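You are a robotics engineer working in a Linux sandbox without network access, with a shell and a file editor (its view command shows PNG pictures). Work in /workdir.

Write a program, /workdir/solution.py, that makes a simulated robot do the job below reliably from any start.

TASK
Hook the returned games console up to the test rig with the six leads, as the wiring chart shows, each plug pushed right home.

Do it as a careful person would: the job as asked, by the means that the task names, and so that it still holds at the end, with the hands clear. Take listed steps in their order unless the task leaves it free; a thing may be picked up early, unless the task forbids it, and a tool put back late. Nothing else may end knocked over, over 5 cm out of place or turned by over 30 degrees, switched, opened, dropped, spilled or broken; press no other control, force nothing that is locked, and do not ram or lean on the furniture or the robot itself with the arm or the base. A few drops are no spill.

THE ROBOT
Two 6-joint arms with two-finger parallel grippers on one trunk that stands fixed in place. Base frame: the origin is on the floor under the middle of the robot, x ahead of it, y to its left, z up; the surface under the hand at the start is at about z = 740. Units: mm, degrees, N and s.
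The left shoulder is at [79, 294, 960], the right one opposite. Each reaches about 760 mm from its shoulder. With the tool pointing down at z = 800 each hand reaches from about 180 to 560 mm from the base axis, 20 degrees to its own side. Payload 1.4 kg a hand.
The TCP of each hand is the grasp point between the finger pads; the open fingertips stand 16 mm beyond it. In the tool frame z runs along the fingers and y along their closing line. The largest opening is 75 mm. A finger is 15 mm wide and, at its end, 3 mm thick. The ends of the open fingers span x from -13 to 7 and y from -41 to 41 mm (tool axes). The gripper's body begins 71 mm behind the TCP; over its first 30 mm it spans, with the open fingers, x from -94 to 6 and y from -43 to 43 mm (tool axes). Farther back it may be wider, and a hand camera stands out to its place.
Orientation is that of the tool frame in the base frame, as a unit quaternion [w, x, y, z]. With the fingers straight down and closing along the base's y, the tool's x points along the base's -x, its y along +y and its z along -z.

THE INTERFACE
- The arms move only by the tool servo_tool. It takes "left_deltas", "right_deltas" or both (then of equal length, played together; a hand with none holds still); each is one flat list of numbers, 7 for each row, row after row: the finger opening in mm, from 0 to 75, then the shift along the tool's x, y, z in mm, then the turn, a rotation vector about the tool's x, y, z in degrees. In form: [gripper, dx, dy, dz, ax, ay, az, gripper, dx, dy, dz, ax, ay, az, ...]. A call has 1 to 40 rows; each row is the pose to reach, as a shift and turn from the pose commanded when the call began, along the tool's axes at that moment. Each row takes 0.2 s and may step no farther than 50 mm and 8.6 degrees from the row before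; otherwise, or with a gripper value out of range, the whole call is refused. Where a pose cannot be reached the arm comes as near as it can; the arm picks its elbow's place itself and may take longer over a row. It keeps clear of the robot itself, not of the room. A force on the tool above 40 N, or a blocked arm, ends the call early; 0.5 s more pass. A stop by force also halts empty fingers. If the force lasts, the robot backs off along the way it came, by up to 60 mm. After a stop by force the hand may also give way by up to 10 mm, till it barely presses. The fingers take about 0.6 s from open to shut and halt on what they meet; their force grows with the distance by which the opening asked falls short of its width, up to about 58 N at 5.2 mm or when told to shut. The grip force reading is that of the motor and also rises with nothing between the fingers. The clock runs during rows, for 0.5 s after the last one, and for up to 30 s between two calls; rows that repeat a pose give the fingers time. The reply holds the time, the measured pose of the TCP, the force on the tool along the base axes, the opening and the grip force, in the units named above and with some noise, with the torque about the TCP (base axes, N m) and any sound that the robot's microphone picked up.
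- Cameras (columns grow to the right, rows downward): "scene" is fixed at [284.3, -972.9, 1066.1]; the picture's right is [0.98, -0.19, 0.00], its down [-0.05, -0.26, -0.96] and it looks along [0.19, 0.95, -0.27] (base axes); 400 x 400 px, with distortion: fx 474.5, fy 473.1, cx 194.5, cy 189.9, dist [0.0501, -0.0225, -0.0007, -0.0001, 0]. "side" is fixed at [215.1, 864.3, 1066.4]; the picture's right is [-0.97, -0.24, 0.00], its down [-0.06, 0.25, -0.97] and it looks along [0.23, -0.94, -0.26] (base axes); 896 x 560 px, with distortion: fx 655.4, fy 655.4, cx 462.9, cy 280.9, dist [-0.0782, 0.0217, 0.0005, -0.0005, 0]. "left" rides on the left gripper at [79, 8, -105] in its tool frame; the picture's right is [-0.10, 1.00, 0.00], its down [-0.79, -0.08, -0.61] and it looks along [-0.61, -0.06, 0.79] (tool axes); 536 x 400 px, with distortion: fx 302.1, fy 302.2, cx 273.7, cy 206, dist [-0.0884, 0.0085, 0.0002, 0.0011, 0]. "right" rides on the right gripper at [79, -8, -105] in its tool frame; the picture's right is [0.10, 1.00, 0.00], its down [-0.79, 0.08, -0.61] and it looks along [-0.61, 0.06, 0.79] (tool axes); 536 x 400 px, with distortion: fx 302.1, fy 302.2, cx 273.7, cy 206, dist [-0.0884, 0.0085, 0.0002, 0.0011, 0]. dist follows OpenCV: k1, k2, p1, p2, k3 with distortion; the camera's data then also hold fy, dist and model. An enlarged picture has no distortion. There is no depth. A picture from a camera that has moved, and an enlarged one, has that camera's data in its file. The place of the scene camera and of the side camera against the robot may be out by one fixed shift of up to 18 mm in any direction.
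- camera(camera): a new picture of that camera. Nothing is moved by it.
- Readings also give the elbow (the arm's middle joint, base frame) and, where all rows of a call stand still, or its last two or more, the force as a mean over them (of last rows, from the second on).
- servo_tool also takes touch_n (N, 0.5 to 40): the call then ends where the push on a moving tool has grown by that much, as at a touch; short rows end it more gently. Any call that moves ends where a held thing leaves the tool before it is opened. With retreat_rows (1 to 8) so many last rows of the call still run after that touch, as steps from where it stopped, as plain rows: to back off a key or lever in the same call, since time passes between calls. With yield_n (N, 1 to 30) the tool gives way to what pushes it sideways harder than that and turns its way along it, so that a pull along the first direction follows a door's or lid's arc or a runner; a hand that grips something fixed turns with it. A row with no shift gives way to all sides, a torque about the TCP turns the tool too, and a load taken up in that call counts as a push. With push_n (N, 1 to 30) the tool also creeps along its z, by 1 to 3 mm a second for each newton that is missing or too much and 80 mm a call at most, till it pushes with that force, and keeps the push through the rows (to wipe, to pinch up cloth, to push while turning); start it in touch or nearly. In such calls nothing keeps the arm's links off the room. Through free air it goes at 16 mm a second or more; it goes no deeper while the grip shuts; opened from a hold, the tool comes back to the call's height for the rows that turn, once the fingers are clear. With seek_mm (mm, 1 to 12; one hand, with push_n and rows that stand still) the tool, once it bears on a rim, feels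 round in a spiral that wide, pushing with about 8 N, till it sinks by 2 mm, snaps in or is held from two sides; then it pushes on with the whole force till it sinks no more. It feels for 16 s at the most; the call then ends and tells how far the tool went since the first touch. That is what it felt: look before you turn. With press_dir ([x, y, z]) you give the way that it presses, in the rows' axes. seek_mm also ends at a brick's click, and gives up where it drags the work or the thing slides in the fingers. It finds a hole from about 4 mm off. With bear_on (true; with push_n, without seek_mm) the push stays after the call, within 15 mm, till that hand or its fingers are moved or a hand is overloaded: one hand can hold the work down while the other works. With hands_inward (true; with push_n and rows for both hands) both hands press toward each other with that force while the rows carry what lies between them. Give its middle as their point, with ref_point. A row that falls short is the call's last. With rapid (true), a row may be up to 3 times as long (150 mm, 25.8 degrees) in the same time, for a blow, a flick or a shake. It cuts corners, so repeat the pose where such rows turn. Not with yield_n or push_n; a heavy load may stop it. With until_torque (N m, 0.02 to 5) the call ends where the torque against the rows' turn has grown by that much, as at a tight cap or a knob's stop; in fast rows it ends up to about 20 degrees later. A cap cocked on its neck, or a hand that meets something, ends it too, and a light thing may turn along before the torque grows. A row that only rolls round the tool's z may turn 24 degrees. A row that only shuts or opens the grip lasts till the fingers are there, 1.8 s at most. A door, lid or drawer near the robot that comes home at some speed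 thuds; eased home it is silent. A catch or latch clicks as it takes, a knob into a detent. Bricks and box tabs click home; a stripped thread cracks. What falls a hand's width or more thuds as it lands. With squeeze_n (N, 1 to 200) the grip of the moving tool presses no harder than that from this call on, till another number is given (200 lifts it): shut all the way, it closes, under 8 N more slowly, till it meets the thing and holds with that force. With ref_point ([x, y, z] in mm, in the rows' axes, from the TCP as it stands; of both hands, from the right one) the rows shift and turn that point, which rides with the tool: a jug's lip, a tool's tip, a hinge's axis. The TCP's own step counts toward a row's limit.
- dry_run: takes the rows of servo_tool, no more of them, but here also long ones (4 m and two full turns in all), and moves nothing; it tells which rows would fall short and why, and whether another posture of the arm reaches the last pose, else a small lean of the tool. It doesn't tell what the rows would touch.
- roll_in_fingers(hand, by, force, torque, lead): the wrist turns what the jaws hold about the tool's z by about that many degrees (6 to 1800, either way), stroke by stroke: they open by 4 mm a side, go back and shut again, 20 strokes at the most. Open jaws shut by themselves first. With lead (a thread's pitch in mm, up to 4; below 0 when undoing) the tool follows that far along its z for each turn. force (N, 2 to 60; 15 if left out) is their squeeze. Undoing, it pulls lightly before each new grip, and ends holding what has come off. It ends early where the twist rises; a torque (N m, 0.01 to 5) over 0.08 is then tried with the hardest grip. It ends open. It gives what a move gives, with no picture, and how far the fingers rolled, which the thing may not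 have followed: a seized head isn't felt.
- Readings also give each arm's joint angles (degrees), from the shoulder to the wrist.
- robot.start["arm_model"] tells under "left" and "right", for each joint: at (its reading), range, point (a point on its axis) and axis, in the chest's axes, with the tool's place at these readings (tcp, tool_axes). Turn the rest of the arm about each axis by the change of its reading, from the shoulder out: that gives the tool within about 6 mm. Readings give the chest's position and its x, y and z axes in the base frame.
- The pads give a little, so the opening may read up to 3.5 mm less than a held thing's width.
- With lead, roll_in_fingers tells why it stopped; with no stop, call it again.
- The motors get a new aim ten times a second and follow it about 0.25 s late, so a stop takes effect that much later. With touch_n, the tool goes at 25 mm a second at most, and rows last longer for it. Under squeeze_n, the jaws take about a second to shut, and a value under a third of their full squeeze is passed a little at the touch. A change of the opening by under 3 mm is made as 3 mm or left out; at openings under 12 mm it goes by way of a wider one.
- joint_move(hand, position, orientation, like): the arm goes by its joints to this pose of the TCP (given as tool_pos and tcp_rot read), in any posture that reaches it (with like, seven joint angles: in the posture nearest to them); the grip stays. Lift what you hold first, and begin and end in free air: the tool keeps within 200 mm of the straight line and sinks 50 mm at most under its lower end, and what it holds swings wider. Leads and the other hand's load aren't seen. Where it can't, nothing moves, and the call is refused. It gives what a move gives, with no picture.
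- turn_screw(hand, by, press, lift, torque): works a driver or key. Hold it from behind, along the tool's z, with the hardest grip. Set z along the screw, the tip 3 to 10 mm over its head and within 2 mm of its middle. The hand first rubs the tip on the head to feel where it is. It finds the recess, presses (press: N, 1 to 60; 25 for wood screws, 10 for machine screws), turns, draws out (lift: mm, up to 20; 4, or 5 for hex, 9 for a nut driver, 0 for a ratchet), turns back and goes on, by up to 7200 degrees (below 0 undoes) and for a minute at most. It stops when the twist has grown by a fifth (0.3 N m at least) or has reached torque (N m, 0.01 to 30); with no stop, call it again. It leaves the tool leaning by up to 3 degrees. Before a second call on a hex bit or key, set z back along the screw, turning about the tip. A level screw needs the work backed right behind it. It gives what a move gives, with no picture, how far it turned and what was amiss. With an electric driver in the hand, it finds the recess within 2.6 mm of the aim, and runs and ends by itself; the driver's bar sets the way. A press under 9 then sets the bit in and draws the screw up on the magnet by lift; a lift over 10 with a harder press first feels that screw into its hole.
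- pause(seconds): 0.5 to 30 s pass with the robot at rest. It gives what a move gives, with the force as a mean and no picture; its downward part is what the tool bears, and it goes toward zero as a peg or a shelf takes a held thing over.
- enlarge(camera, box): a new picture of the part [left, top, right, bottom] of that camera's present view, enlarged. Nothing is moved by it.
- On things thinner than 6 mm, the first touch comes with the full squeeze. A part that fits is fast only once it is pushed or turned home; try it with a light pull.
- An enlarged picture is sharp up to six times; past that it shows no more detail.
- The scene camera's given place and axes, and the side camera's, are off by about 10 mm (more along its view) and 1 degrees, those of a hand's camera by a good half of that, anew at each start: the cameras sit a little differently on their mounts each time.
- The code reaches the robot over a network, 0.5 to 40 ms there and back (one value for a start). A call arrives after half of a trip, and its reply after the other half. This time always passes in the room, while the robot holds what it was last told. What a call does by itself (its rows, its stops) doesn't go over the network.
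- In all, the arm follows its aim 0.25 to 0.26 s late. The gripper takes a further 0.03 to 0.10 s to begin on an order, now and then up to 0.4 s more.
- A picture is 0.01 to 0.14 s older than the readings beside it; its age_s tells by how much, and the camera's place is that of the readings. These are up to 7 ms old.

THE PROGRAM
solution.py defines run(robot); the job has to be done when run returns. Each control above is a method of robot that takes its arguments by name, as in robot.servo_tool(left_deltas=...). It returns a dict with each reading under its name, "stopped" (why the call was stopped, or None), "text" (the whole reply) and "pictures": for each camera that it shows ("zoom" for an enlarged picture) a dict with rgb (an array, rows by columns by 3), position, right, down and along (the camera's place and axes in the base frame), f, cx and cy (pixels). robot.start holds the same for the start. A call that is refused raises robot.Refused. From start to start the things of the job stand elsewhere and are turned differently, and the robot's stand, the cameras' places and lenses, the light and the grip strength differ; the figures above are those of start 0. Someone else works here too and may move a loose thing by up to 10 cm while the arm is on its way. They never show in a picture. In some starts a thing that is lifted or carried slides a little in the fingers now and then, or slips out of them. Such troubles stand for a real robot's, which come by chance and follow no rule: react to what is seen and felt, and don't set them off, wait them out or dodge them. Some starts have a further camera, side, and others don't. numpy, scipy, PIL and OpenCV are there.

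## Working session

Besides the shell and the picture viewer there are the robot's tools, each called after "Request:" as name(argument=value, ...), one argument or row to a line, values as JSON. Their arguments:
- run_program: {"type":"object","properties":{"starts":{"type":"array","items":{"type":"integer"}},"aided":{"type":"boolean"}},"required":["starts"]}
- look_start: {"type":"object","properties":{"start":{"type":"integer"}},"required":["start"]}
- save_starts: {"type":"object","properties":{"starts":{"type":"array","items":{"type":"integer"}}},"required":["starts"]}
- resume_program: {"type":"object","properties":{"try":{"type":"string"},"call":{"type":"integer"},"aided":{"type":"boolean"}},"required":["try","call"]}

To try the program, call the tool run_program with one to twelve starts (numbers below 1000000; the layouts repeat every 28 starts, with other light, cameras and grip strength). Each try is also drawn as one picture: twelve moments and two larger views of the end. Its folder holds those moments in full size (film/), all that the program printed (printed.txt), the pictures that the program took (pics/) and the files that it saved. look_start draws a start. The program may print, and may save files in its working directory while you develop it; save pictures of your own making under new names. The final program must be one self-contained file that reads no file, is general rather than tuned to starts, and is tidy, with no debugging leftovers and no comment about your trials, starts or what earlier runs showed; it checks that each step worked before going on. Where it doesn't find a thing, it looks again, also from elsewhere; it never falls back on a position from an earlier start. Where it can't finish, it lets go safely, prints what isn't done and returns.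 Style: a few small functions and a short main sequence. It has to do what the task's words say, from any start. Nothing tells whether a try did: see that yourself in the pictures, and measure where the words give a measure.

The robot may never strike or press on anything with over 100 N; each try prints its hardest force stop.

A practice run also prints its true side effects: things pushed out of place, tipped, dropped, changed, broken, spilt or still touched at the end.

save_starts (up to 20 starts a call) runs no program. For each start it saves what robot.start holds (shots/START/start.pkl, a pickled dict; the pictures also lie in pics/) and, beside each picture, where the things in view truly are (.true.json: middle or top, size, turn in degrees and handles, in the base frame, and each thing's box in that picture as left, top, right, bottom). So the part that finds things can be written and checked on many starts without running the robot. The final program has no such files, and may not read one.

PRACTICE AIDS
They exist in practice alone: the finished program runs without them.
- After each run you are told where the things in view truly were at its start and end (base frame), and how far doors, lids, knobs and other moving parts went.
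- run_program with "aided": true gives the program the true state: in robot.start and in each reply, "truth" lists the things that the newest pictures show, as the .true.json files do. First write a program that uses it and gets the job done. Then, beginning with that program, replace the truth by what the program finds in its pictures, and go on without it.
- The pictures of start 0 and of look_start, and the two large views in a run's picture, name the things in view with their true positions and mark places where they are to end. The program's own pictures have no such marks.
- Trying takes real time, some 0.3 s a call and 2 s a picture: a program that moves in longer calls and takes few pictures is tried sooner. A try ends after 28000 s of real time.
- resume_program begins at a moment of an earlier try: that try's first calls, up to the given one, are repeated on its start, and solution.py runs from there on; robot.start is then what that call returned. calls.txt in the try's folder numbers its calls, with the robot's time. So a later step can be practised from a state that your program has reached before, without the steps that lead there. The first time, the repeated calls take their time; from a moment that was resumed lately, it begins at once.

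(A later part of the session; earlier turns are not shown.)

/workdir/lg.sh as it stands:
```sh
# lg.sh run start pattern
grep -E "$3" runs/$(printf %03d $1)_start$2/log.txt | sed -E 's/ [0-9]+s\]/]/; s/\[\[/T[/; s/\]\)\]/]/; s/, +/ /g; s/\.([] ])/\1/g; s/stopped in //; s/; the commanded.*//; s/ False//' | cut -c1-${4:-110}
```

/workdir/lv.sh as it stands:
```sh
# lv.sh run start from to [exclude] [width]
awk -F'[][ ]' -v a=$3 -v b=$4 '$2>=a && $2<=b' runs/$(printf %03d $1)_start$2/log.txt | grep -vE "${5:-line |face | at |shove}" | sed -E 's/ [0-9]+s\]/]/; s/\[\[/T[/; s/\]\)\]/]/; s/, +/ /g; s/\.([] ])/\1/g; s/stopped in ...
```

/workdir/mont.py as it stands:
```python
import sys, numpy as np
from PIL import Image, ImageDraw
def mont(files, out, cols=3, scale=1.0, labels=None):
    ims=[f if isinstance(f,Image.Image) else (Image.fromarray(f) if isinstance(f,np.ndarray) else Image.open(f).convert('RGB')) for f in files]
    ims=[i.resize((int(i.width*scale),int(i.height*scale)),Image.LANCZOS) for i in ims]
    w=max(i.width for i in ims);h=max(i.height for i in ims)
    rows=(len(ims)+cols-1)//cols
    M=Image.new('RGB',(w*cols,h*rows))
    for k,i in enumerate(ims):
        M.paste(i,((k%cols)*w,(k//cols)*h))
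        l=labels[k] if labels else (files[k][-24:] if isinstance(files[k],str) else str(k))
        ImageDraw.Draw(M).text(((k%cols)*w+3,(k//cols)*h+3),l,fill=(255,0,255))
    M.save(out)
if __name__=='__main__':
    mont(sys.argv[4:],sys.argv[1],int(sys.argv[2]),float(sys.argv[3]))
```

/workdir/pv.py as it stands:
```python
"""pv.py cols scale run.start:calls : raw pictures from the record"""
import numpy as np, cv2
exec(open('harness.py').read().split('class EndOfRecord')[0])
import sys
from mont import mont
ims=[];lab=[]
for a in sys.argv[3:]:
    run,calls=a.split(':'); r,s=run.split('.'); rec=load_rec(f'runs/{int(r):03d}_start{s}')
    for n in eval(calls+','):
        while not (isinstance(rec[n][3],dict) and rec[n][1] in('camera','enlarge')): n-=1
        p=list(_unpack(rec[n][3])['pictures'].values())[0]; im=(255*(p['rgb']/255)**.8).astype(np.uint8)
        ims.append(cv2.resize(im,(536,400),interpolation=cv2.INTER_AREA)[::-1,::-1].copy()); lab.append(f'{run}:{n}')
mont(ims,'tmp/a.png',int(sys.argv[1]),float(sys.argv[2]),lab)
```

View /workdir/tmp/a.png

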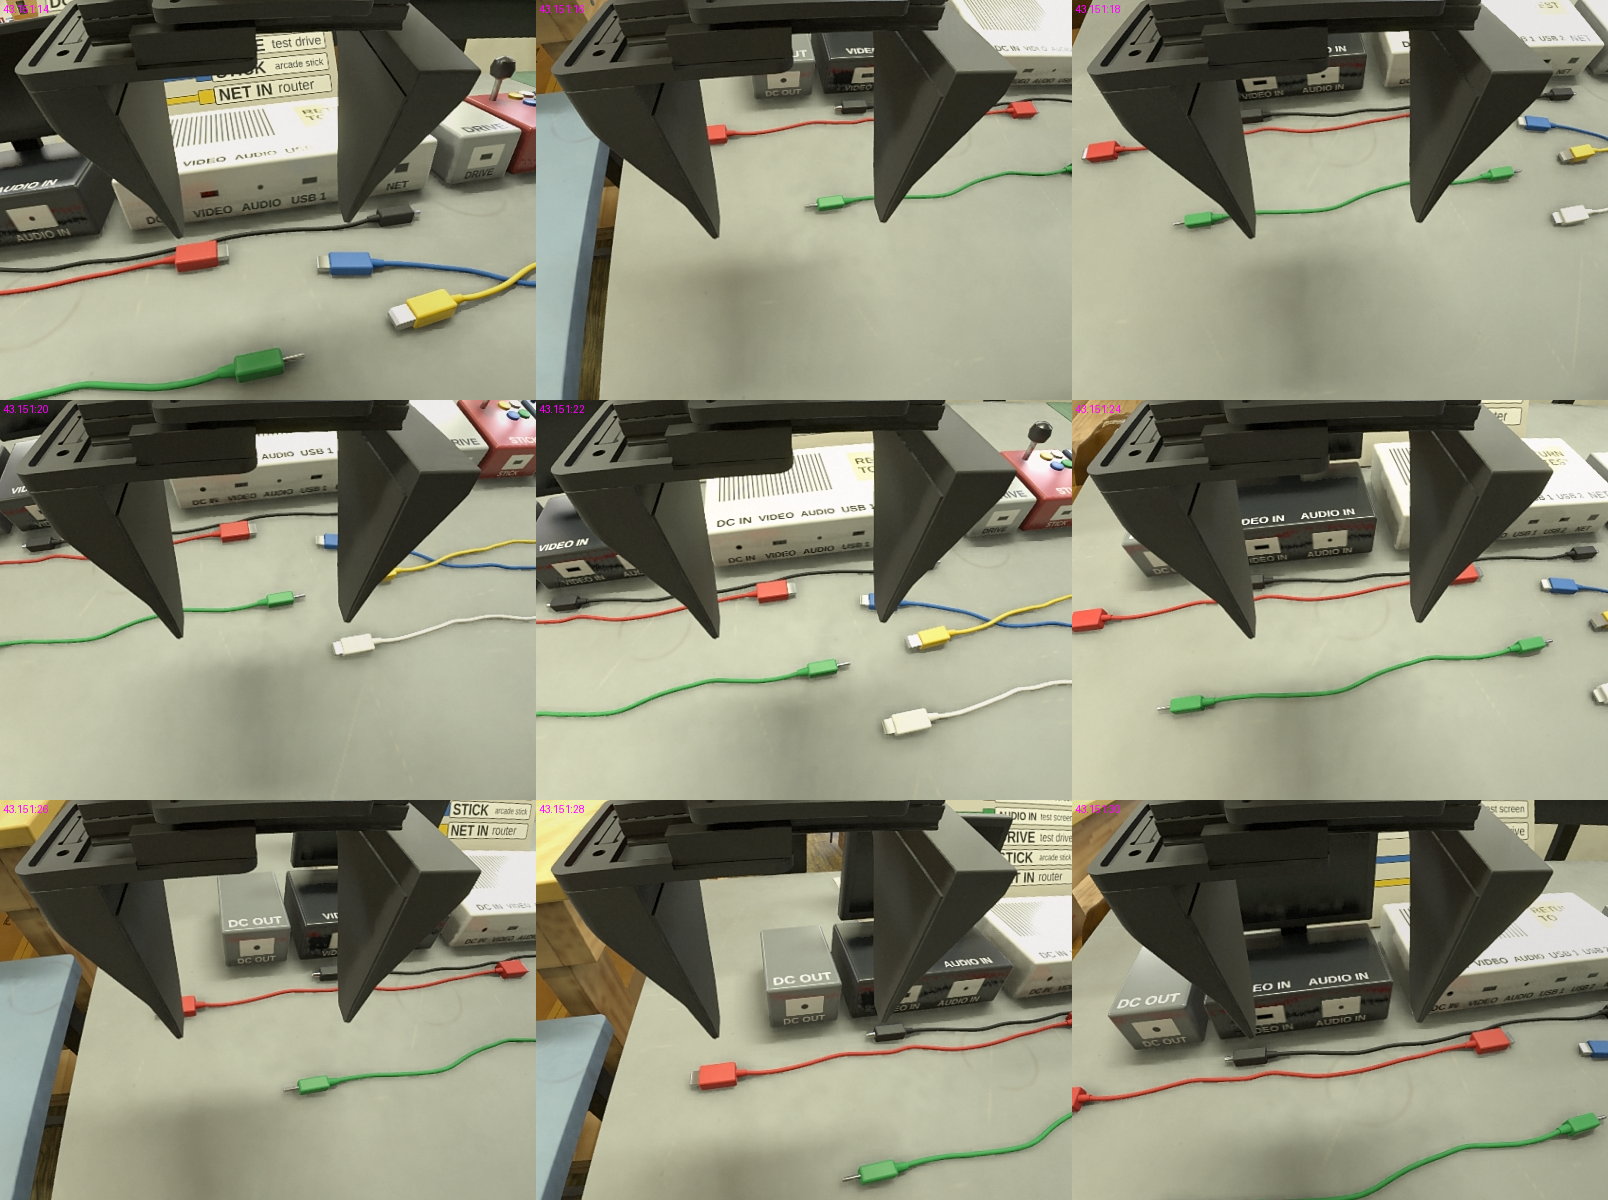

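```bash
cd /workdir && sh lv.sh 43 166 905 1400 'line |held|hold |tail|plan|down|width|flat' 150 | cut -c1-130 | head -170
```

```text
[906] blue [(7.91 471 -586 -90) (3.81 470 -139 95) (2.0 460 -321 -95) (1.09 469 -431 -85)]
[906] ends [(432.6350986035378) (268.27398822895253)] -48.86 -50.39
[906] try blue [470.5 -139.4] 95.0
[909] plug [472.7 -136.2 740.7] 90.34 0 [-3.3 3.3 -0.3 0.8 -0.6 0.3] 0.92
[911] plug [475 -138.6 743.3] 90.49 0 [-2.4 -2.3 2.7 -0.2 1.8 0.1] 0.92
[911] == blue USB 2 [475 -138.6] 90.49
[913] plug [475.3 -139.4 743.8] 90.83 0 [-0.8 -0.3 0.4 -0 0.3 0.3] 0.91
[921] face [-1.7 -2.4 1 -0.3 -0.4 -0.7] 14
[924] face [1 -0.7 -0.3 -0.1 -0 0.2] 11
[929] face [0.2 -0.7 0 0 -0.1 0 ] 11
[929] at [-13.7 1.6 6.1] T[500 -153 779 1 89]
[934] face [0.1 -0.5 0 -0 -0 0 ] 10
[934] at [-12.6 1 6.9] T[501 -153 780 1 90]
[938] face [0.6 0 -0.1 -0.1 -0.1 -0.2] 12
[938] at [-11.4 0.7 7.5] T[503 -153 780 0 90]
[940] face [0.8 -0.8 0.8 0.1 -0.3 0.2] 8
[940] TOUCH blue [-3 5 6.8] T[511 -150 780 1 88]
[947] face [-0.9 0.3 -0.9 -0.1 0 -0.2] 11
[947] at [-4.5 2.4 1.6] T[507 -152 775 1 90]
[952] face [-0.6 -0.2 0.3 -0.1 0 -0.1] 11
[952] at [-5.4 1.7 -0.1] T[505 -153 774 0 89]
[955] face [-0.3 -0 -0.1 0 -0 0 ] 10
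[955] at [-7 -0.1 -0.1] T[504 -154 774 0 89]
[957] face [3.6 -0.6 1.3 -0 -0.3 -0.5] 12
[958] PECK (0 0) [-0.1 4.7 1 ] T[511 -150 775 1 89]
[963] face [-3.5 0.7 -1 0.1 0.1 0.3] 12
[963] at [-7.3 -0.4 8.2] T[504 -154 782 0 89]
[965] face [1.6 -0.3 0.4 -0 -0.1 0.1] 10
[965] TOUCH blue [-0.6 4 7.3] T[511 -151 782 1 88]
[972] face [-1.6 0.2 -0.8 -0.1 0.1 0.1] 10
[972] at [-4.7 0.8 1 ] T[506 -154 775 0 90]
[976] face [-0.1 0 0.1 0 0 -0 ] 10
[976] at [-6.1 -0.3 -0.1] T[504 -155 774 0 89]
[978] face [3.9 -0.5 1 0 -0.2 -0.4] 11
[979] PECK (0 0) [0.1 3.6 1.7] T[511 -151 776 1 89]
[985] face [-3.6 0.8 -0.9 0.1 0.1 0.3] 9
[985] at [-3.5 0.8 1.6] T[507 -153 776 0 89]
[990] face [0 0.1 -0.5 -0 0 0.2] 9
[990] at [-5.8 -0.4 2 ] T[505 -154 776 0 89]
[992] face [0.1 -0.1 0.2 0.1 0 0.1] 10
[992] at [-5.7 -0.2 1.8] T[505 -154 776 0 89]
[994] face [3.4 -0.6 1.2 -0.1 -0.1 -0.5] 11
[995] PECK (0 1.4) [0.1 3.6 2.2] T[511 -151 777 1 89]
[1001] face [-3.6 0.5 -1 -0.1 0.1 0.3] 10
[1001] at [-3 1 -0.2] T[507 -153 774 0 89]
[1006] face [-0.3 -0.1 -0.1 -0 0 0 ] 10
[1006] at [-5 0.3 -1.2] T[505 -154 773 0 89]
[1008] face [3.6 -0.6 1.2 0 -0.2 -0.4] 10
[1009] PECK (0 -1.2) [0.4 2.9 -0.1] T[511 -152 774 1 89]
[1010] shove 15 0 [-1.1 3.7 -1 ] False T[511 -151 774 1 88]
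[1011] face [-1.7 0.2 -0.1 0.1 -0.1 0.3] 9
[1011] PUSH 15 [0.7 3.5 -0.9] False T[511 -151 774 1 88]
[1017] face [-1.8 0.4 -1.1 -0.1 0 0.2] 9
[1017] at [-4.5 0.1 1.3] T[506 -154 776 0 90]
[1022] face [-0.3 0.5 0.1 0.1 0.1 0 ] 10
[1022] at [-5.1 0.2 -0.1] T[505 -154 774 0 90]
[1027] face [0.2 0.1 -0.1 0.1 0.1 0.1] 10
[1027] at [-5.8 0.2 0.2] T[505 -154 774 0 89]
[1032] face [0.2 0.2 -0.1 0 0 0 ] 10
[1032] at [-6.3 0.3 0.4] T[505 -154 775 0 90]
[1034] face [2.8 -0.9 1.5 -0.1 -0.2 -0.6] 12
[1035] PECK (1.2 0) [0.8 4.4 0.7] T[511 -151 775 1 89]
[1041] face [0 0 0 -0 -0 0] 0
[1042] face [-3 0.4 -1.4 -0 0.2 0.4] 10
[1042] at [-4 0 1] T[506 -154 776 0 89]
[1045] face [-0.1 -0 -1 -0 0.1 0.1] 10
[1045] at [-5.6 -0.5 1 ] T[505 -155 774 1 89]
[1047] face [0.3 0.2 0.6 0 0 0.1] 10
[1047] at [-6.1 -1.1 -0 ] T[505 -156 774 1 89]
[1049] face [3.2 -1.1 1.2 -0 -0.1 -0.6] 11
[1050] PECK (-1.2 0) [0.2 2.7 0.9] T[511 -152 775 1 89]
[1052] DONE False [-9.2 0.5 -3.6]
[1057] face [-4.1 5.4 -1.5 0.5 0.7 0.8] 15
[1058] face [-0.3 0.9 0.2 -0 -0 0 ] 4
[1058] INSPECT USB 2 False empty 0.97
[1060] face [-0.9 -0.6 0.7 0 0.1 0.1] 21
[1061] face [0.9 0.2 -0.6 -0 -0 -0.1] 10
[1061] INSPECT STICK False empty 0.98
[1079] blue [(4.21 492 -136 50) (3.4 468 -508 -35) (1.33 377 -409 -85) (1.33 371 -305 89)]
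[1079] ends [(426.43101537650233) (272.51608813208276)] -7.65 -14.37
[1079] try blue [492.6 -136.7] 50.0
[1082] plug [487.4 -134.4 741.1] 53.31 0 [5 -3.3 -0.2 -0.2 1 -6.7] 0.87
[1084] plug [489.4 -136.6 741.8] 53.03 0 [-0.6 -2.9 0.6 -0.2 0.4 -0.3] 0.87
[1084] == blue USB 2 [489.4 -136.6] 53.03
[1087] plug [489.5 -136.4 741.5] 53.16 0 [0.3 0 -0.2 0.3 0.2 0.1] 0.85
[1095] face [-0.1 -2.4 -0 -0.1 0.3 -0.2] 13
[1097] face [0.1 0.1 -0 0 -0.2 0.2] 10
[1102] face [0.1 -1 -0.1 -0.1 -0.1 -0.1] 11
[1102] at [-11.6 2.3 7.1] T[501 -153 780 0 89]
[1106] face [0.2 -0.1 0.1 -0.1 -0 -0.2] 11
[1106] at [-11 -0.6 8.5] T[502 -155 781 1 90]
[1108] face [1 -0.4 0.6 -0.1 -0.3 -0.2] 11
[1108] TOUCH blue [-2.2 3.3 5 ] T[511 -152 779 1 88]
[1115] face [-1.7 -0 -0.4 -0 0 0.1] 10
[1115] at [-4.8 0.8 0.4] T[506 -154 775 0 89]
[1118] face [0.2 0 -0.2 0 -0 0 ] 9
[1118] at [-6.1 -0.1 0.1] T[505 -155 774 0 89]
[1120] face [3.2 -0.6 1.3 -0 -0.4 -0.5] 12
[1121] PECK (0 0) [0.6 3.3 1.4] T[511 -152 775 1 89]
[1125] face [-3.5 0.5 -1 0.1 0.1 0.3] 11
[1125] at [-7 -0.9 8.8] T[503 -155 783 0 89]
[1127] face [1.4 -0 0.6 0.1 -0.1 0.3] 8
[1127] TOUCH blue [-0.7 1.4 5.6] T[510 -153 780 1 88]
[1134] face [-0.8 0.3 -1 -0.1 0 0.1] 9
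[1134] at [-5.1 -0.3 0.9] T[505 -155 775 0 89]
[1136] face [-0.4 -0.3 0.2 -0 0 -0.1] 10
[1136] at [-5.1 -0.1 -0 ] T[505 -155 775 0 89]
[1138] face [3.6 -0.6 1.1 0 -0.1 -0.5] 11
[1139] PECK (0 0) [0.8 3.2 0.7] T[511 -152 775 1 89]
[1140] shove 15 0 [-0.9 3.8 -0.1] False T[511 -151 775 1 87]
[1141] face [-2 0.6 -0.3 0.1 -0.1 -0 ] 10
[1141] PUSH 15 [1.1 3.3 0.2] False T[511 -151 775 1 87]
[1147] face [-1.6 0.2 -0.9 -0.1 0.1 0.2] 10
[1147] at [-4.3 -0.1 2.1] T[506 -155 776 0 89]
[1149] face [-0.1 0.1 -0.1 -0 0 0.1] 9
[1149] at [-4.6 -0.5 1.9] T[505 -155 776 0 89]
[1151] face [0.1 -0.1 -0 0 0.1 0 ] 10
[1151] at [-5.4 -0.4 1.4] T[505 -155 776 0 89]
[1153] face [3.6 -0.4 1.7 -0 -0.2 -0.4] 12
[1154] PECK (0 1.4) [0.6 3.1 2.5] T[511 -152 778 1 88]
[1160] face [0 0 -0 0 0 0] 0
[1161] face [-3.6 0 -1.4 -0.1 0.1 0.3] 10
[1161] at [-3.4 0.8 -0.3] T[507 -154 774 0 89]
[1166] face [-0.1 0.7 -0.5 -0 0 0.1] 10
[1166] at [-5.5 -0.7 -0.2] T[505 -155 774 0 89]
[1171] face [-0.2 -0.1 0.4 0.1 0 0 ] 10
[1171] at [-5.6 -0 -1.6] T[504 -155 773 0 89]
[1173] face [3.6 -0.9 1.4 0 -0.2 -0.4] 9
[1174] PECK (0 -1.2) [0.9 3.1 -0.9] T[511 -152 774 1 88]
[1175] shove 15 0 [-0.9 3.7 -1.7] False T[511 -152 774 1 87]
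[1176] face [-1.6 0.5 -0.5 0.1 -0.1 0.1] 10
[1176] PUSH 15 [0.7 3.3 -1.2] False T[511 -152 774 1 87]
[1179] face [-1.7 0.6 -1.1 -0.1 0.1 0.3] 9
[1179] at [-4.6 0 0.8] T[506 -154 775 0 89]
[1184] face [-0.3 -0.1 -0.1 -0 0.1 0.1] 10
[1184] at [-5.4 0.1 0.8] T[505 -154 775 0 89]
[1187] face [-0.1 0.2 0.1 0 0.1 0 ] 11
[1187] at [-5.3 0.7 0 ] T[505 -154 774 0 89]
[1189] face [3.6 -0.9 1.5 0 -0.2 -0.6] 11
[1190] PECK (1.2 0) [0.9 4.6 0.3] T[511 -151 775 1 89]
[1196] face [0 0 0 0 -0 -0] 0
[1197] face [-3.3 0.4 -1.5 0 0.2 0.5] 10
[1197] at [-3.9 -0.2 0.9] T[506 -155 775 0 89]
[1199] face [-0.1 -0.1 -0.4 -0.1 0 -0 ] 10
[1199] at [-5.3 -0.8 1 ] T[505 -156 775 0 89]
[1202] face [0 0.3 0.5 0 0 0 ] 10
[1202] at [-5.9 -1.4 -0.2] T[504 -156 774 0 89]
[1204] face [3.6 -0.9 1.4 0 -0.2 -0.4] 11
[1205] PECK (-1.2 0) [0.9 2.9 1.2] T[511 -152 776 1 89]
[1206] shove 15 0 [-0.7 3.1 0.1] False T[511 -152 776 1 87]
[1207] face [-1.6 0 -0.7 0.2 0 0.1] 10
[1207] PUSH 15 [1 3 0.8] False T[511 -152 776 1 87]
[1208] DONE False [-2.3 3.3 -0.2]
[1213] face [-1.5 4.2 -1.6 0.3 0.9 0.6] 14
[1214] face [-0.6 0.1 0 -0 0 0.1] 4
[1214] INSPECT USB 2 False empty 0.97
[1216] face [-0.7 -0 0.1 0 -0.1 0.1] 21
[1217] face [0.5 0.5 -0.5 -0 0 -0.1] 10
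[1217] INSPECT STICK False empty 0.98
[1235] blue [(4.06 454 -499 -45) (3.88 493 -140 40) (1.2 351 -283 89) (1.12 344 -347 119)]
[1235] ends [(345.89860208300996) (404.04133585630456)] -48.05 -48.05
[1235] try blue [454.2 -499.1] -45.0
[1238] plug [447.1 -499.8 742.3] -45.9 -2 [-4.3 0.6 1.5 -2.4 1.8 -0.9] 0.94
[1240] plug [448.1 -498.1 742.3] -45.42 -2 [-0.6 1.9 0.1 0 0.2 0.5] 0.97
[1240] == blue STICK [448.1 -498.1] -45.42
[1242] plug [449.7 -497.7 741.5] -45.55 -2 [0.9 1.5 -0.8 0.2 -0.4 -0.1] 0.95
[1250] face [-0.6 1.6 0.8 -0.2 -0.1 -0.3] 10
[1252] face [0 -0.1 0.2 -0.1 -0.2 0 ] 9
[1254] face [0.2 -0 -0.2 0.2 0.1 0.1] 9
[1254] at [-9.9 -0.4 8 ] T[500 -405 782 0 90]
```

```bash
cd /workdir && python3 pv.py 3 1.0 43.166:1032,1034,1035,1171,1173,1174,1057,1058,1213; sh lv.sh 43 166 1030 1036 'xxx' 150;  sh lv.sh 43 166 1300 1420 'line |held|hold |tail|plan|down|width|flat|face|at ' 150 | cut -c1-130 | head -70
```

```text
[1030] line [0.2 -0.5 -0.4] [-1.6 -0.4 -0.5 -1.9 4.3 -0.2]
[1031] line [-0.1 -0.6 0.2] [-1.6 -0.4 -0.6 -1.9 4 -0.2]
[1032] face [0.2 0.2 -0.1 0 0 0 ] 10
[1032] at [-6.3 0.3 0.4] T[505 -154 775 0 90]
[1034] face [2.8 -0.9 1.5 -0.1 -0.2 -0.6] 12
[1035] held [-0 -0 -0 -0 -0.1 -0 ] 0.98 w -0.9
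[1035] PECK (1.2 0) [0.8 4.4 0.7] T[511 -151 775 1 89]
[1300] plug [493.2 -138.4 740.9] 31.37 0 [1.4 -0.1 -0 -0.2 -0.4 -0.2] 0.87
[1300] == blue USB 2 [493.2 -138.4] 31.37
[1303] plug [493.5 -138.3 741 ] 31.46 0 [0.3 0 0.1 -0.1 0.1 0.1] 1.0
[1324] TOUCH blue [-1.4 4.7 5.7] T[511 -150 780 1 88]
[1338] PECK (0 0) [-0.3 3.7 0.9] T[511 -151 775 1 89]
[1344] TOUCH blue [-0.3 3.1 6.8] T[511 -151 781 1 88]
[1356] PECK (0 0) [0.1 3.2 1.3] T[511 -152 775 1 89]
[1367] PECK (0 1.4) [0.3 2.7 1.5] T[511 -152 776 1 89]
[1376] PECK (0 -1.2) [0.2 2.4 -0.3] T[511 -153 774 1 89]
[1397] PECK (1.2 0) [0.4 4 1.3] T[511 -151 775 1 89]
[1410] PECK (-1.2 0) [0.8 1.4 0.4] T[512 -154 774 1 89]
[1411] shove 15 0 [1.3 1 -0.3] False T[514 -154 775 1 88]
[1412] shove 15 1 [1.2 1.1 -0.5] False T[514 -154 775 1 89]
[1413] shove 15 2 [1.5 0.9 -0.3] False T[514 -154 775 0 88]
[1414] PUSH 15 [2.7 0.4 0.4] False T[514 -154 775 0 88]
[1416] shove 21 0 [3.7 0.4 0.9] False T[515 -154 775 1 88]
[1417] STOP row 6 (right hand): the arm was blocked
[1418] shove 21 1 [3.4 0.2 0.3] False T[515 -154 775 1 89]
[1419] shove 21 2 [6.6 -1.2 1 ] False T[515 -154 774 0 89]
[1420] PUSH 21 [4.8 0.7 0.1] False T[515 -154 774 1 89]
```

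View /workdir/tmp/a.png

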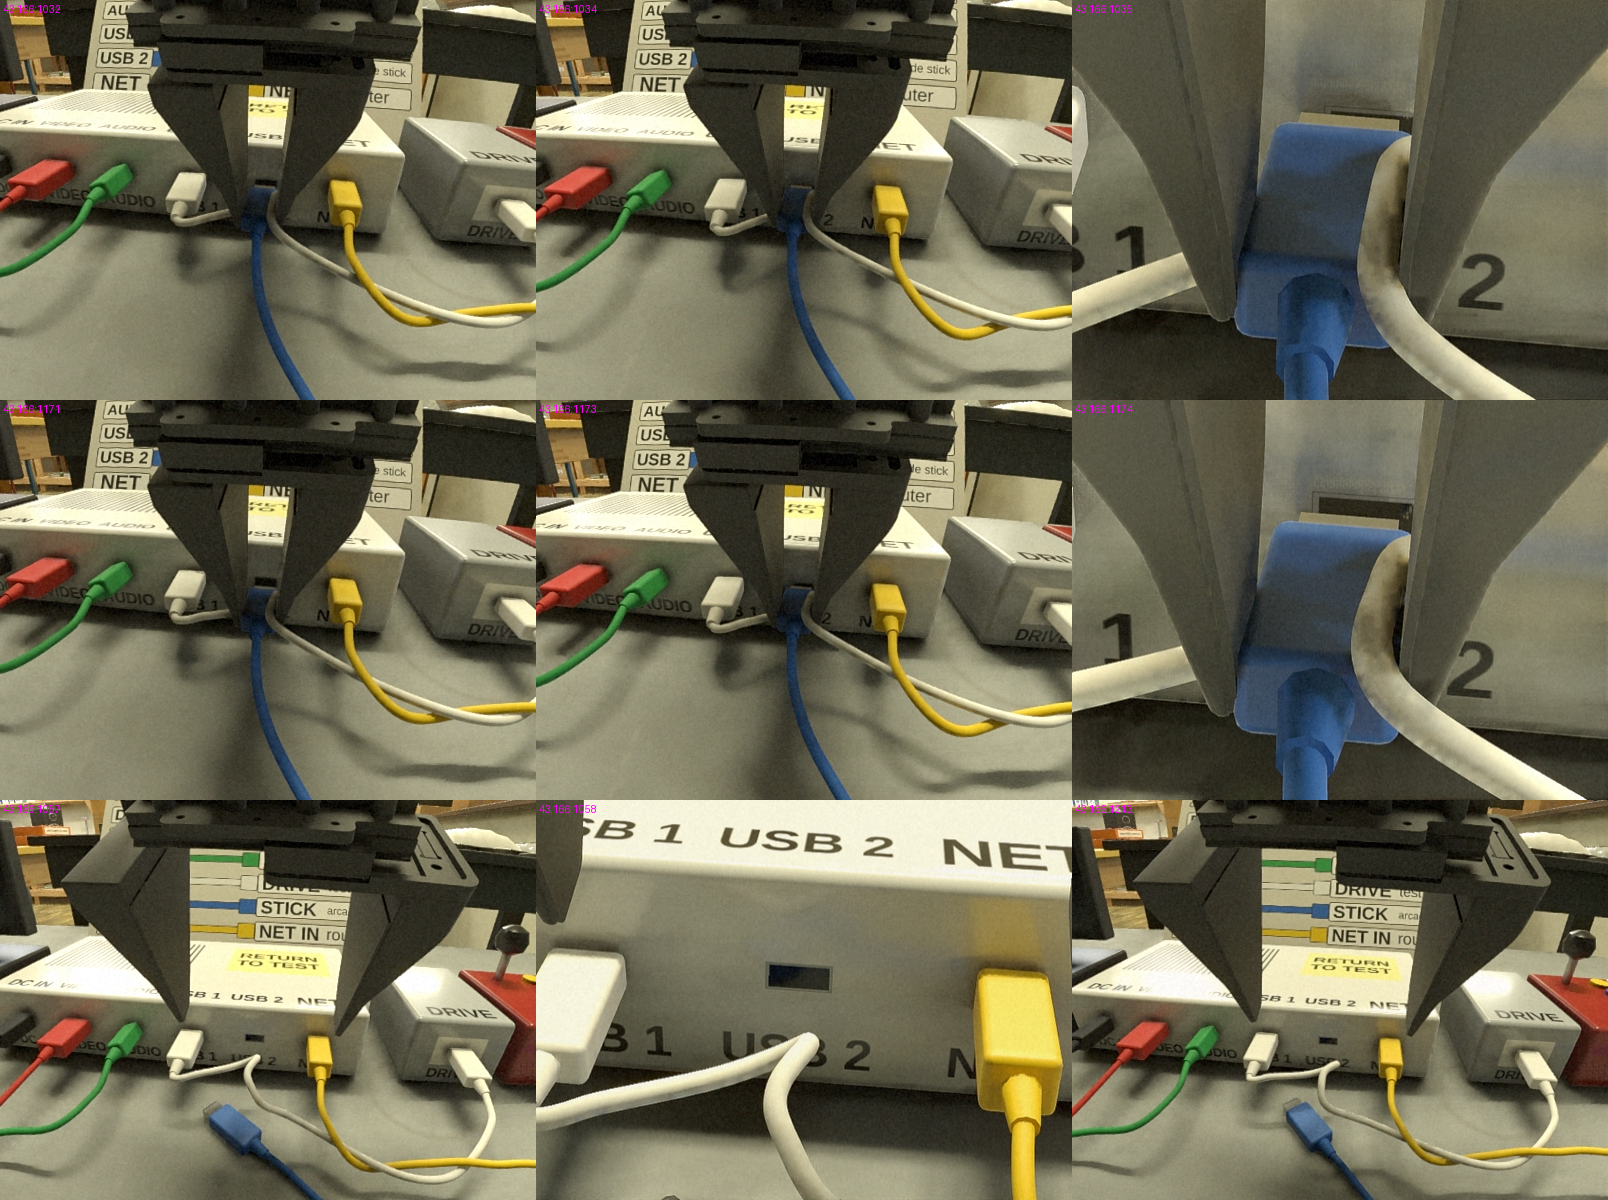

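```bash
cd /workdir && python3 pv.py 3 1.0 43.166:908,911,913,920,921,924,1081,1087,1095; sh lg.sh 43 166 'order|under|PULL|==' 200 | head -20
```

```text
[62] under [('white' 'yellow')]
[62] order ['green' 'red' 'black' 'white' 'yellow' 'blue'] [('green' 'red' 907) ('white' 'yellow' 2905) ('yellow' 'blue' 394)]
[62] == room red [475.5 -79 ]
[67] PULL red [485.9 -52.8] [420.9 -90.3] 0 5.07 40.96 -27.58 -39.11
[76] == room yellow [420 -135.8]
[81] PULL yellow [424.5 -162.4] [389.9 -142.5] 0 9.27 30.72 -39.87 -44.44
[119] == green AUDIO [436.4 -15 ] -95.19
[189] == green AUDIO IN [383 189.6] 72.17
[261] == red VIDEO [501.9 -84.9] -85.66
[267] PULL red [499.7 -56.7] [434.8 -94.2] 0 3.52 29.87 -11.01 -34.85
[304] == red VIDEO [487.2 -96.7] -89.94
[315] PULL red [486.9 -68.2] [422 -105.3] 0 2.89 30.62 99 -34.93
[352] == red VIDEO [453.6 -117.4] -88.47
[427] == red VIDEO IN [472.4 311.3] 52.15
[512] == black DC OUT [326.1 306 ] 81.25
[571] == black DC IN [302.4 -16.5] -101.91
[638] == white USB 1 [337.6 -137.6] 103.0
[706] == white DRIVE [385.2 -360.9] -76.61
[779] == yellow NET [408.5 -135.6] 102.19
[844] == yellow NET IN [310.2 -546 ] -110.35
```

View /workdir/tmp/a.png

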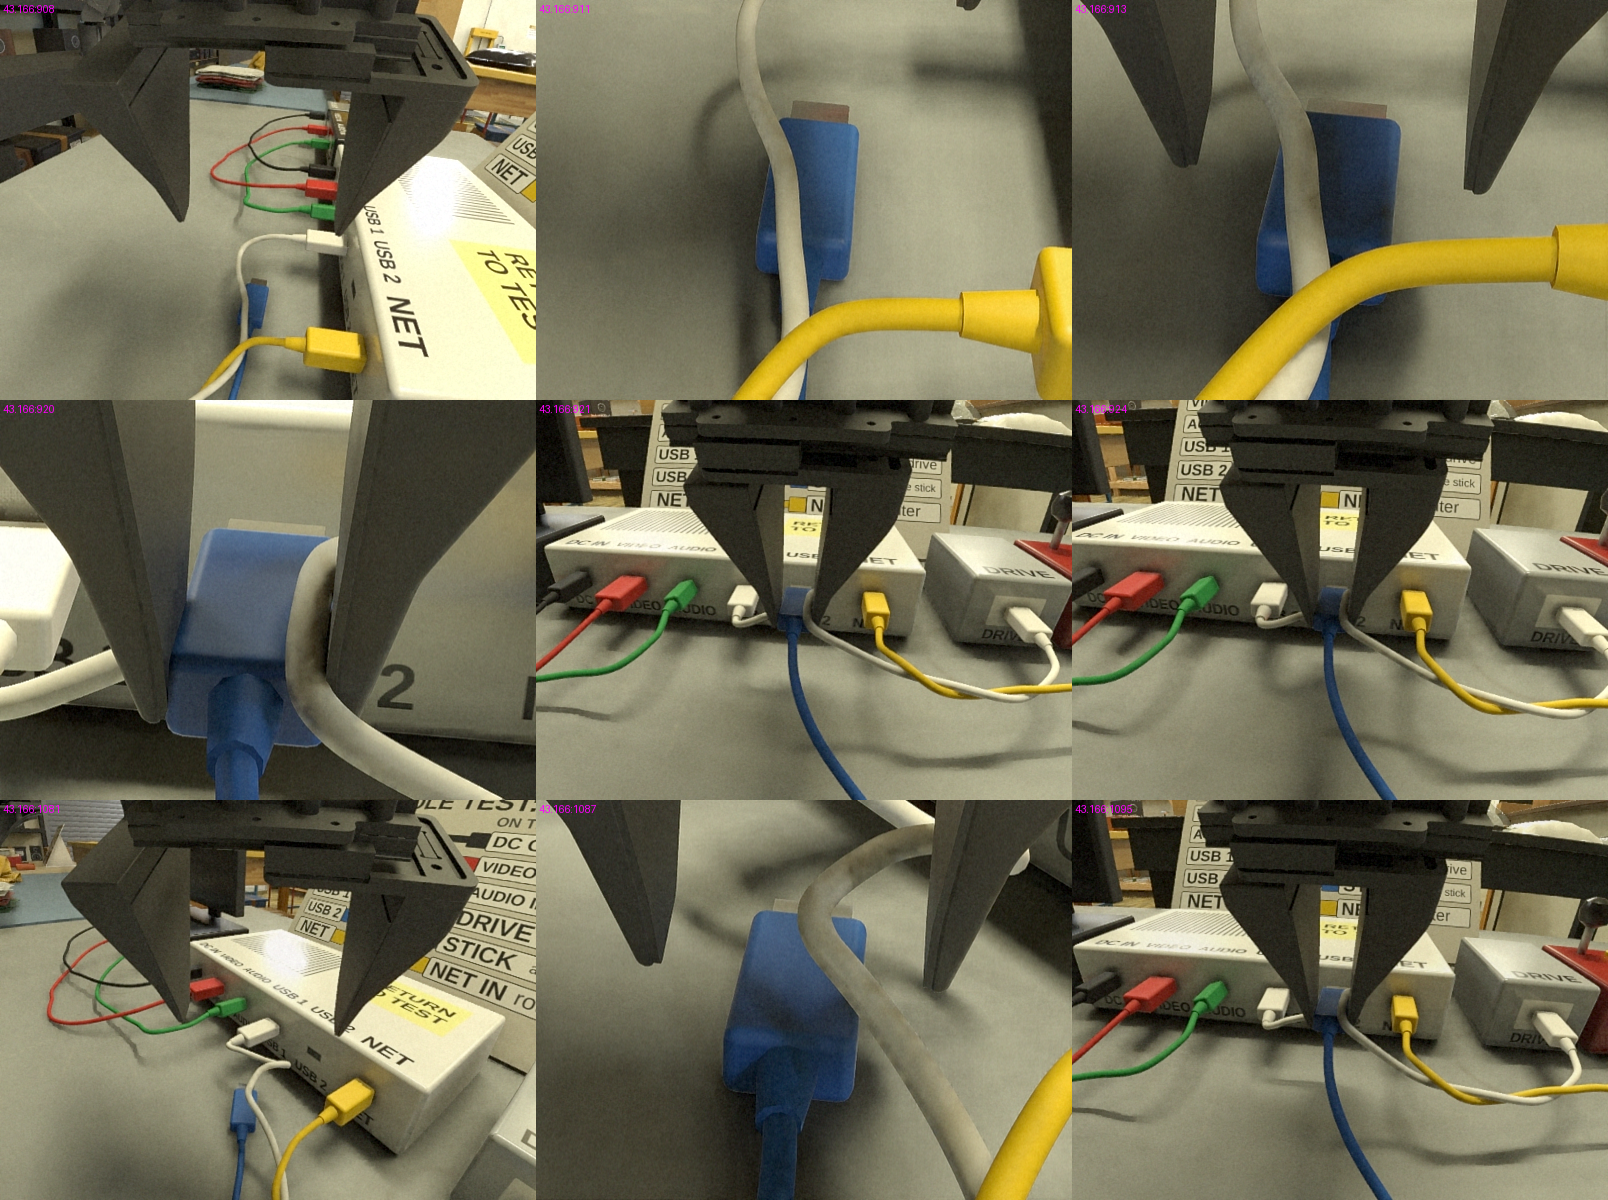

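```bash
cd /workdir && cat gb.py rv.py; ls -la grab | head -20; ls -t t*.py | head -12; for f in $(ls -t t*.py | head -8); do echo "--- $f"; head -30 $f; done
```

```text
import pickle, numpy as np, cv2, glob, sys
from mont import mont
np.set_printoptions(precision=1, suppress=True, linewidth=200)
def code(src='src'):
    g={'say':lambda *a:None}
    exec(compile(''.join(open(f).read() for f in sorted(glob.glob(src+'/*.py'))),'core','exec'),g); return g
def load(s,run=29): return pickle.load(open(f'grab/{run:03d}_start{s}.pkl','rb'))
def mkview(g,v):
    V=g['View'].__new__(g['View']); V.raw=cv2.imdecode(v['rgb'],1); V.rgb=cv2.GaussianBlur(V.raw.astype(np.float32),(0,0),0.6)
    V.camera=v['camera'].copy(); V.focus=v['focus']; V.centre=v['centre']; V.dist=v['dist']; V.clear=cv2.imdecode(v['clear'],0); V.tool=v['tool']; return V
def lead(g,name): return [l for l in g['LEADS'] if l.name==name][0]
E=[(0,1),(0,2),(0,4),(1,3),(1,5),(2,3),(2,6),(3,7),(4,5),(4,6),(5,7),(6,7)]
def draw(g,V,L,poses,cols=((255,255,0),(255,0,255),(0,255,255),(0,255,0),(255,128,0)),flip=True):
    im=np.ascontiguousarray((255*(V.raw/255)**.8).astype(np.uint8))
    for T,c in zip(poses,cols*9):
        p=V.pixel(g['apply'](T,g['body_corners'](L)))
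        for a,b in E: cv2.line(im,tuple(np.int32(p[a]*16)),tuple(np.int32(p[b]*16)),c,1,cv2.LINE_AA,4)
        q=V.pixel(g['apply'](T,[(0,0,0),(L.tip,0,0)])); cv2.line(im,tuple(np.int32(q[0]*16)),tuple(np.int32(q[1]*16)),c,1,cv2.LINE_AA,4)
    im=cv2.resize(im,(536,400),interpolation=cv2.INTER_AREA)
    return im[::-1,::-1].copy() if flip else im
"""views straight from a record: R=Rec(g,run); R.view(n), R.hand(n), R.log"""
import numpy as np, cv2, pickle, re, types
H={'np':np,'cv2':cv2}
exec(open('harness.py').read().split('class EndOfRecord')[0],H)
class Rec:
    def __init__(s,g,run):
        s.g=g; s.run=run; s.rec={e[0]:e for e in H['load_rec']('runs/'+run)}
        robot=types.SimpleNamespace(start=H['_unpack'](s.rec[0][3]))
        s.hands={k:g['Hand'](robot,k) for k in('left','right')}
        for k,h in s.hands.items():
            ns=[n for n,e in s.rec.items() if e[1]=='camera' and e[2]['camera']==k][:3]
            h.find_fingertips([s.view(n) for n in ns])
        s.log=[(int(l[1:].split()[0]),l.split('] ',1)[1].strip()) for l in open(f'runs/{run}/log.txt') if l.startswith('[')]
    def hand(s,n):
        h=s.hands[s.rec[n][2]['camera']]
        m=n-1
        while not(isinstance(s.rec[m][3],dict) and s.rec[m][1] in('servo_tool','joint_move','start') and h.side+'_tool_pos' in s.rec[m][3]): m-=1
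        h.read(s.rec[m][3]); return h
    def view(s,n):
        h=s.hand(n); p=list(H['_unpack'](s.rec[n][3])['pictures'].values())[0]; v=h.view(p); v.raw=p['rgb']; return v
    def truth(s,n,name):
        t=s.rec[n][3].get('truth'); t=t['things'] if isinstance(t,dict) else t or []
        return [(np.array(x['centre']),x.get('yaw',0)+90,x.get('tilt')) for x in t if x['name']==name+' plug']
def nums(t): return [float(x) for x in re.findall(r'-?\d+\.?\d*(?:e-?\d+)?',t)]
def pack(v): return dict(rgb=cv2.imencode('.png',v.raw)[1],camera=v.camera.copy(),focus=v.focus,centre=v.centre,dist=v.dist,clear=cv2.imencode('.png',v.clear)[1],tool=v.tool)
total 3260124
drwxr-xr-x  2 agent agent      4096 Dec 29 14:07 .
drwxr-xr-x 19 agent agent      4096 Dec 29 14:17 ..
-rw-r--r--  1 agent agent   3189109 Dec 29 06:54 029_start37.look
-rw-r--r--  1 agent agent  67301380 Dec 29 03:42 029_start37.pkl
-rw-r--r--  1 agent agent    792691 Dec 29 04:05 029_start37.truth
-rw-r--r--  1 agent agent   3578109 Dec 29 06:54 029_start53.look
-rw-r--r--  1 agent agent  89908128 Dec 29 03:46 029_start53.pkl
-rw-r--r--  1 agent agent   1029361 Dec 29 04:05 029_start53.truth
-rw-r--r--  1 agent agent   3223020 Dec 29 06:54 029_start58.look
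-rw-r--r--  1 agent agent  59675169 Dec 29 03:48 029_start58.pkl
-rw-r--r--  1 agent agent    652082 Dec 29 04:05 029_start58.truth
-rw-r--r--  1 agent agent   3302571 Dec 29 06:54 029_start59.look
-rw-r--r--  1 agent agent  62261462 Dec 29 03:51 029_start59.pkl
-rw-r--r--  1 agent agent    691141 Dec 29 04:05 029_start59.truth
-rw-r--r--  1 agent agent   3955346 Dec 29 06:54 029_start63.look
-rw-r--r--  1 agent agent  73995247 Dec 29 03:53 029_start63.pkl
-rw-r--r--  1 agent agent    657558 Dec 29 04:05 029_start63.truth
-rw-r--r--  1 agent agent   3160434 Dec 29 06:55 029_start66.look
-rw-r--r--  1 agent agent  77687705 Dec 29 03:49 029_start66.pkl
t97.py
t96.py
t95.py
t93.py
t94.py
t92.py
t91.py
t90.py
t89.py
t88.py
t80.py
t79.py
--- t97.py
import sys
from gb import *; from rv import *
for a in sys.argv[1:]:
    d,name,y=a.split(':'); last=None; out=[]
    for e in H['load_rec']('runs/'+d):
        if not isinstance(e[3],dict) or e[1] not in('camera','enlarge'): continue
        t=e[3].get('truth'); t=t['things'] if isinstance(t,dict) else t or []
        for x in t:
            if x['name']==name+' plug' and abs(x['centre'][1]-float(y))<8 and x['centre'][0]>500:
                k=(*x['centre'],x.get('yaw',0)+90,x.get('tilt'))
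                if k!=last: out.append(f'{e[0]}:'+','.join(f'{v:.0f}' for v in k)); last=k
    print(a,' '.join(out[-14:]))
--- t96.py
from gb import *; import types
new,old=code(),code('src_old9'); S=pickle.load(open('grab/tips.set','rb')); R=[]
for e in S:
    r=[]
    for g in (old,new):
        h=types.SimpleNamespace(mount=e['mount'].copy(),told_mount=e['mount'],opening=e['opening'])
        g['Hand'].find_fingertips(h,[mkview(g,v) for v in e['views']]); r.append(h.mount)
    d=np.r_[r[1][:3,3]-r[0][:3,3],new['offset'](*r)[3:]]; R.append(d)
    if abs(d).max()>0.4: print(e['run'],e['side'],d,r[1][:3,3]-e['mount'][:3,3])
    e['m']=r[1][:3,3]-(6.5,0,11.3)
np.set_printoptions(precision=2); print(np.median(R,0),np.percentile(np.abs(R),90,axis=0))
m=np.array([e['m'] for e in S]); print(np.percentile(np.degrees(np.arctan2(m[:,0],-m[:,2])),[0,50,100]),np.percentile(m[:,1]/np.hypot(m[:,0],m[:,2]),[0,50,100]))
--- t95.py
from t94 import *
def tips(ims,slopes,angles,mode):
    image=np.max([i.mean(2) if mode<2 else i.max(2) for i in ims],0)
    dark = image < (np.median(image) + np.percentile(image, 2)) / 2
    if mode: dark=cv2.morphologyEx(np.uint8(dark),cv2.MORPH_OPEN,np.ones((51,1)))>0
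    t=[]
    for columns in (slopes[0] < 0, slopes[0] >= 0):
        _, parts = cv2.connectedComponents(np.uint8(dark & columns))
        finger = parts == np.bincount(parts[-1][parts[-1] > 0]).argmax()
        row = np.argmax(finger.sum(1) > 6) + 20
        t.append((angles[row, 0], slopes[row][finger[row]].mean(),finger[row].sum()))
    (angle, slope,_), (skew, spread,_) = np.mean(t, 0), np.subtract(t[1], t[0])
    sight = np.array([-np.sin(angle), slope, np.cos(angle)])
    return np.r_[(6.5, 0, 11.3) - sight * (75 + 2.9) / spread,np.degrees(skew/spread),t[0][2],t[1][2]]
R=[]
for e in S:
    a=image(e); r=np.array([tips(*a,m) for m in range(3)]); R.append(r)
    if abs(r[1:,:4]-r[0,:4]).max()>0.35: print(e['run'],e['side'],np.round(r[0,4:]),np.round(r[1]-r[0],2),np.round(r[2]-r[0],2))
R=np.array(R); np.set_printoptions(precision=2)
print(np.median(R[:,2]-R[:,0],0),np.std(R[:,2]-R[:,1],0)); print(np.percentile(R[:,1,4:],[0,2,50,98,100],axis=0))
o=np.argsort(R[:,1,4])[:6]; print([(S[i]['run'],S[i]['side'],R[i,1,4:]) for i in o]); ims=[]
for i in o:
    a=image(S[i])[0]; im=np.max([x.mean(2) for x in a],0); dark=im<(np.median(im)+np.percentile(im,2))/2
    x=np.uint8(np.max(a,0)); cs,_=cv2.findContours(np.uint8(dark),cv2.RETR_LIST,cv2.CHAIN_APPROX_NONE); cv2.drawContours(x,cs,-1,(255,0,0),1); ims.append(x)
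mont(ims,'tmp/a.png',2,0.9,[S[i]['run']+S[i]['side'] for i in o])
--- t93.py
import sys,glob,os,pickle,types
from gb import *; from rv import *
g=code(); out=[]
for d in sorted(sum((glob.glob(f'runs/{r:03d}*') for r in (29,34,35,37,38,39,41)),[])):
    rec=H['load_rec'](d)[:120]
    rec={e[0]:e for e in rec}
    robot=types.SimpleNamespace(start=H['_unpack'](rec[0][3]))
    log=[(int(l[1:].split()[0]),l.split('] ',1)[1].strip()) for l in open(f'{d}/log.txt') if l.startswith('[')]
    for side in('left','right'):
        h=g['Hand'](robot,side); ns=[n for n,e in rec.items() if e[1]=='camera' and e[2]['camera']==side][:3]; vs=[]
        for n in ns:
            h.read(rec[n-1][3]); p=H['_unpack'](rec[n][3])['pictures'][side]; v=h.view(p); v.raw=p['rgb']; vs.append(pack(v))
        out.append(dict(run=os.path.basename(d),side=side,views=vs,opening=h.opening,mount=h.told_mount))
pickle.dump(out,open('grab/tips.set','wb')); print(len(out))
--- t94.py
from gb import *
g=code(); S=pickle.load(open('grab/tips.set','rb'))
def image(e):
    views=[mkview(g,v) for v in e['views']]
    slopes, angles = g['grid'](np.arange(-0.42, 0.42, 0.001), np.radians(np.arange(24, 40, 0.05)))
    rays = np.stack([-np.sin(angles), slopes, np.cos(angles)], -1)
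    ims=[v.sample(v.pixel(v.eye + 99 * rays @ v.tool[:3, :3].T))[0] for v in views]
    return ims,slopes,angles
if __name__=='__main__':
    e=[e for e in S if e['run']=='041_start125' and e['side']=='left'][0]
    ims,_,_=image(e); im=np.max([i.mean(2) for i in ims],0); dark=im<(np.median(im)+np.percentile(im,2))/2
    mont([np.uint8(i) for i in ims]+[np.uint8(np.dstack([im]*3)),np.uint8(np.dstack([dark*255]*3))],'tmp/a.png',2,1)
--- t92.py
import sys,glob,os
from gb import *; from rv import *
F=[]
for d in sorted(glob.glob('runs/039*')):
    rec={e[0]:e for e in H['load_rec'](d)}
    log=[(int(l[1:].split()[0]),l.split('] ',1)[1].strip()) for l in open(f'{d}/log.txt') if l.startswith('[')]
    for i,(n,t) in enumerate(log):
        if t.startswith('down -7'):
            side='left' if 'left_deltas' in rec[n][2] else 'right'
            m=n+1
            while rec[m][1]=='servo_tool' and rec[m][2].get(side+'_deltas',[1])[0]>0 and m<n+4: m+=1
            if rec[m][1]!='servo_tool' or rec[m][2].get(side+'_deltas',[1])[0]>0: continue
            z=[rec[k][3][side+'_tool_pos'][2] for k in (n,m-1,m)]
            F.append([rec[k][3][side+'_wrist_force'][2] for k in (n,m-1,m)]+[m-n-1,nums(log[i+m-n-1][1])[2],rec[m][3][side+'_tool_pos'][0],z[2]-z[1]])
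F=np.array(F); print(len(F)); print(np.percentile(F,[0,5,25,50,75,95,100],axis=0)); print(F[np.argsort(-F[:,2])[:10]])
--- t91.py
import sys,pickle
from gb import *
g=code()
S=pickle.load(open('grab/pick.set','rb'))
for e in S: e['s']=g['cable_over'](mkview(g,e['view']),lead(g,e['lead']),e['plug'],e['bench'])
S.sort(key=lambda e:-e['s'])
print([(round(float(e['s']),2)) for e in S[:40]])
mont([draw(g,mkview(g,e['view']),lead(g,e['lead']),[e['plug']]) for e in S[:30]],'tmp/a.png',6,0.45,[f"{e['run'][1:]} {e['n']} {e['s']:.2f} {'held' if 'view3' in e else ''}" for e in S[:30]])
--- t90.py
exec(open('t89.py').read().split('for a in LEADS:')[0])
ims=[];lab=[]
for e in S:
    hit=[(n,k) for n,v in e['s'].items() for k in (0,1) if v[k]>0.6 and (k==0 or n not in('black','white'))]
    if hit:
        L=lead(g,e['lead']); 
        ims.append(draw(g,mkview(g,e['view']),L,[e['plug']])); lab.append(f"{e['run'][1:]} {e['n']} {hit} {'held' if 'view3' in e else ''}")
        if 'view3' in e: ims.append(draw(g,mkview(g,e['view3']),L,[])); lab.append('-> held')
print(len(ims)); mont(ims,'tmp/a.png',6,0.55,lab)
```

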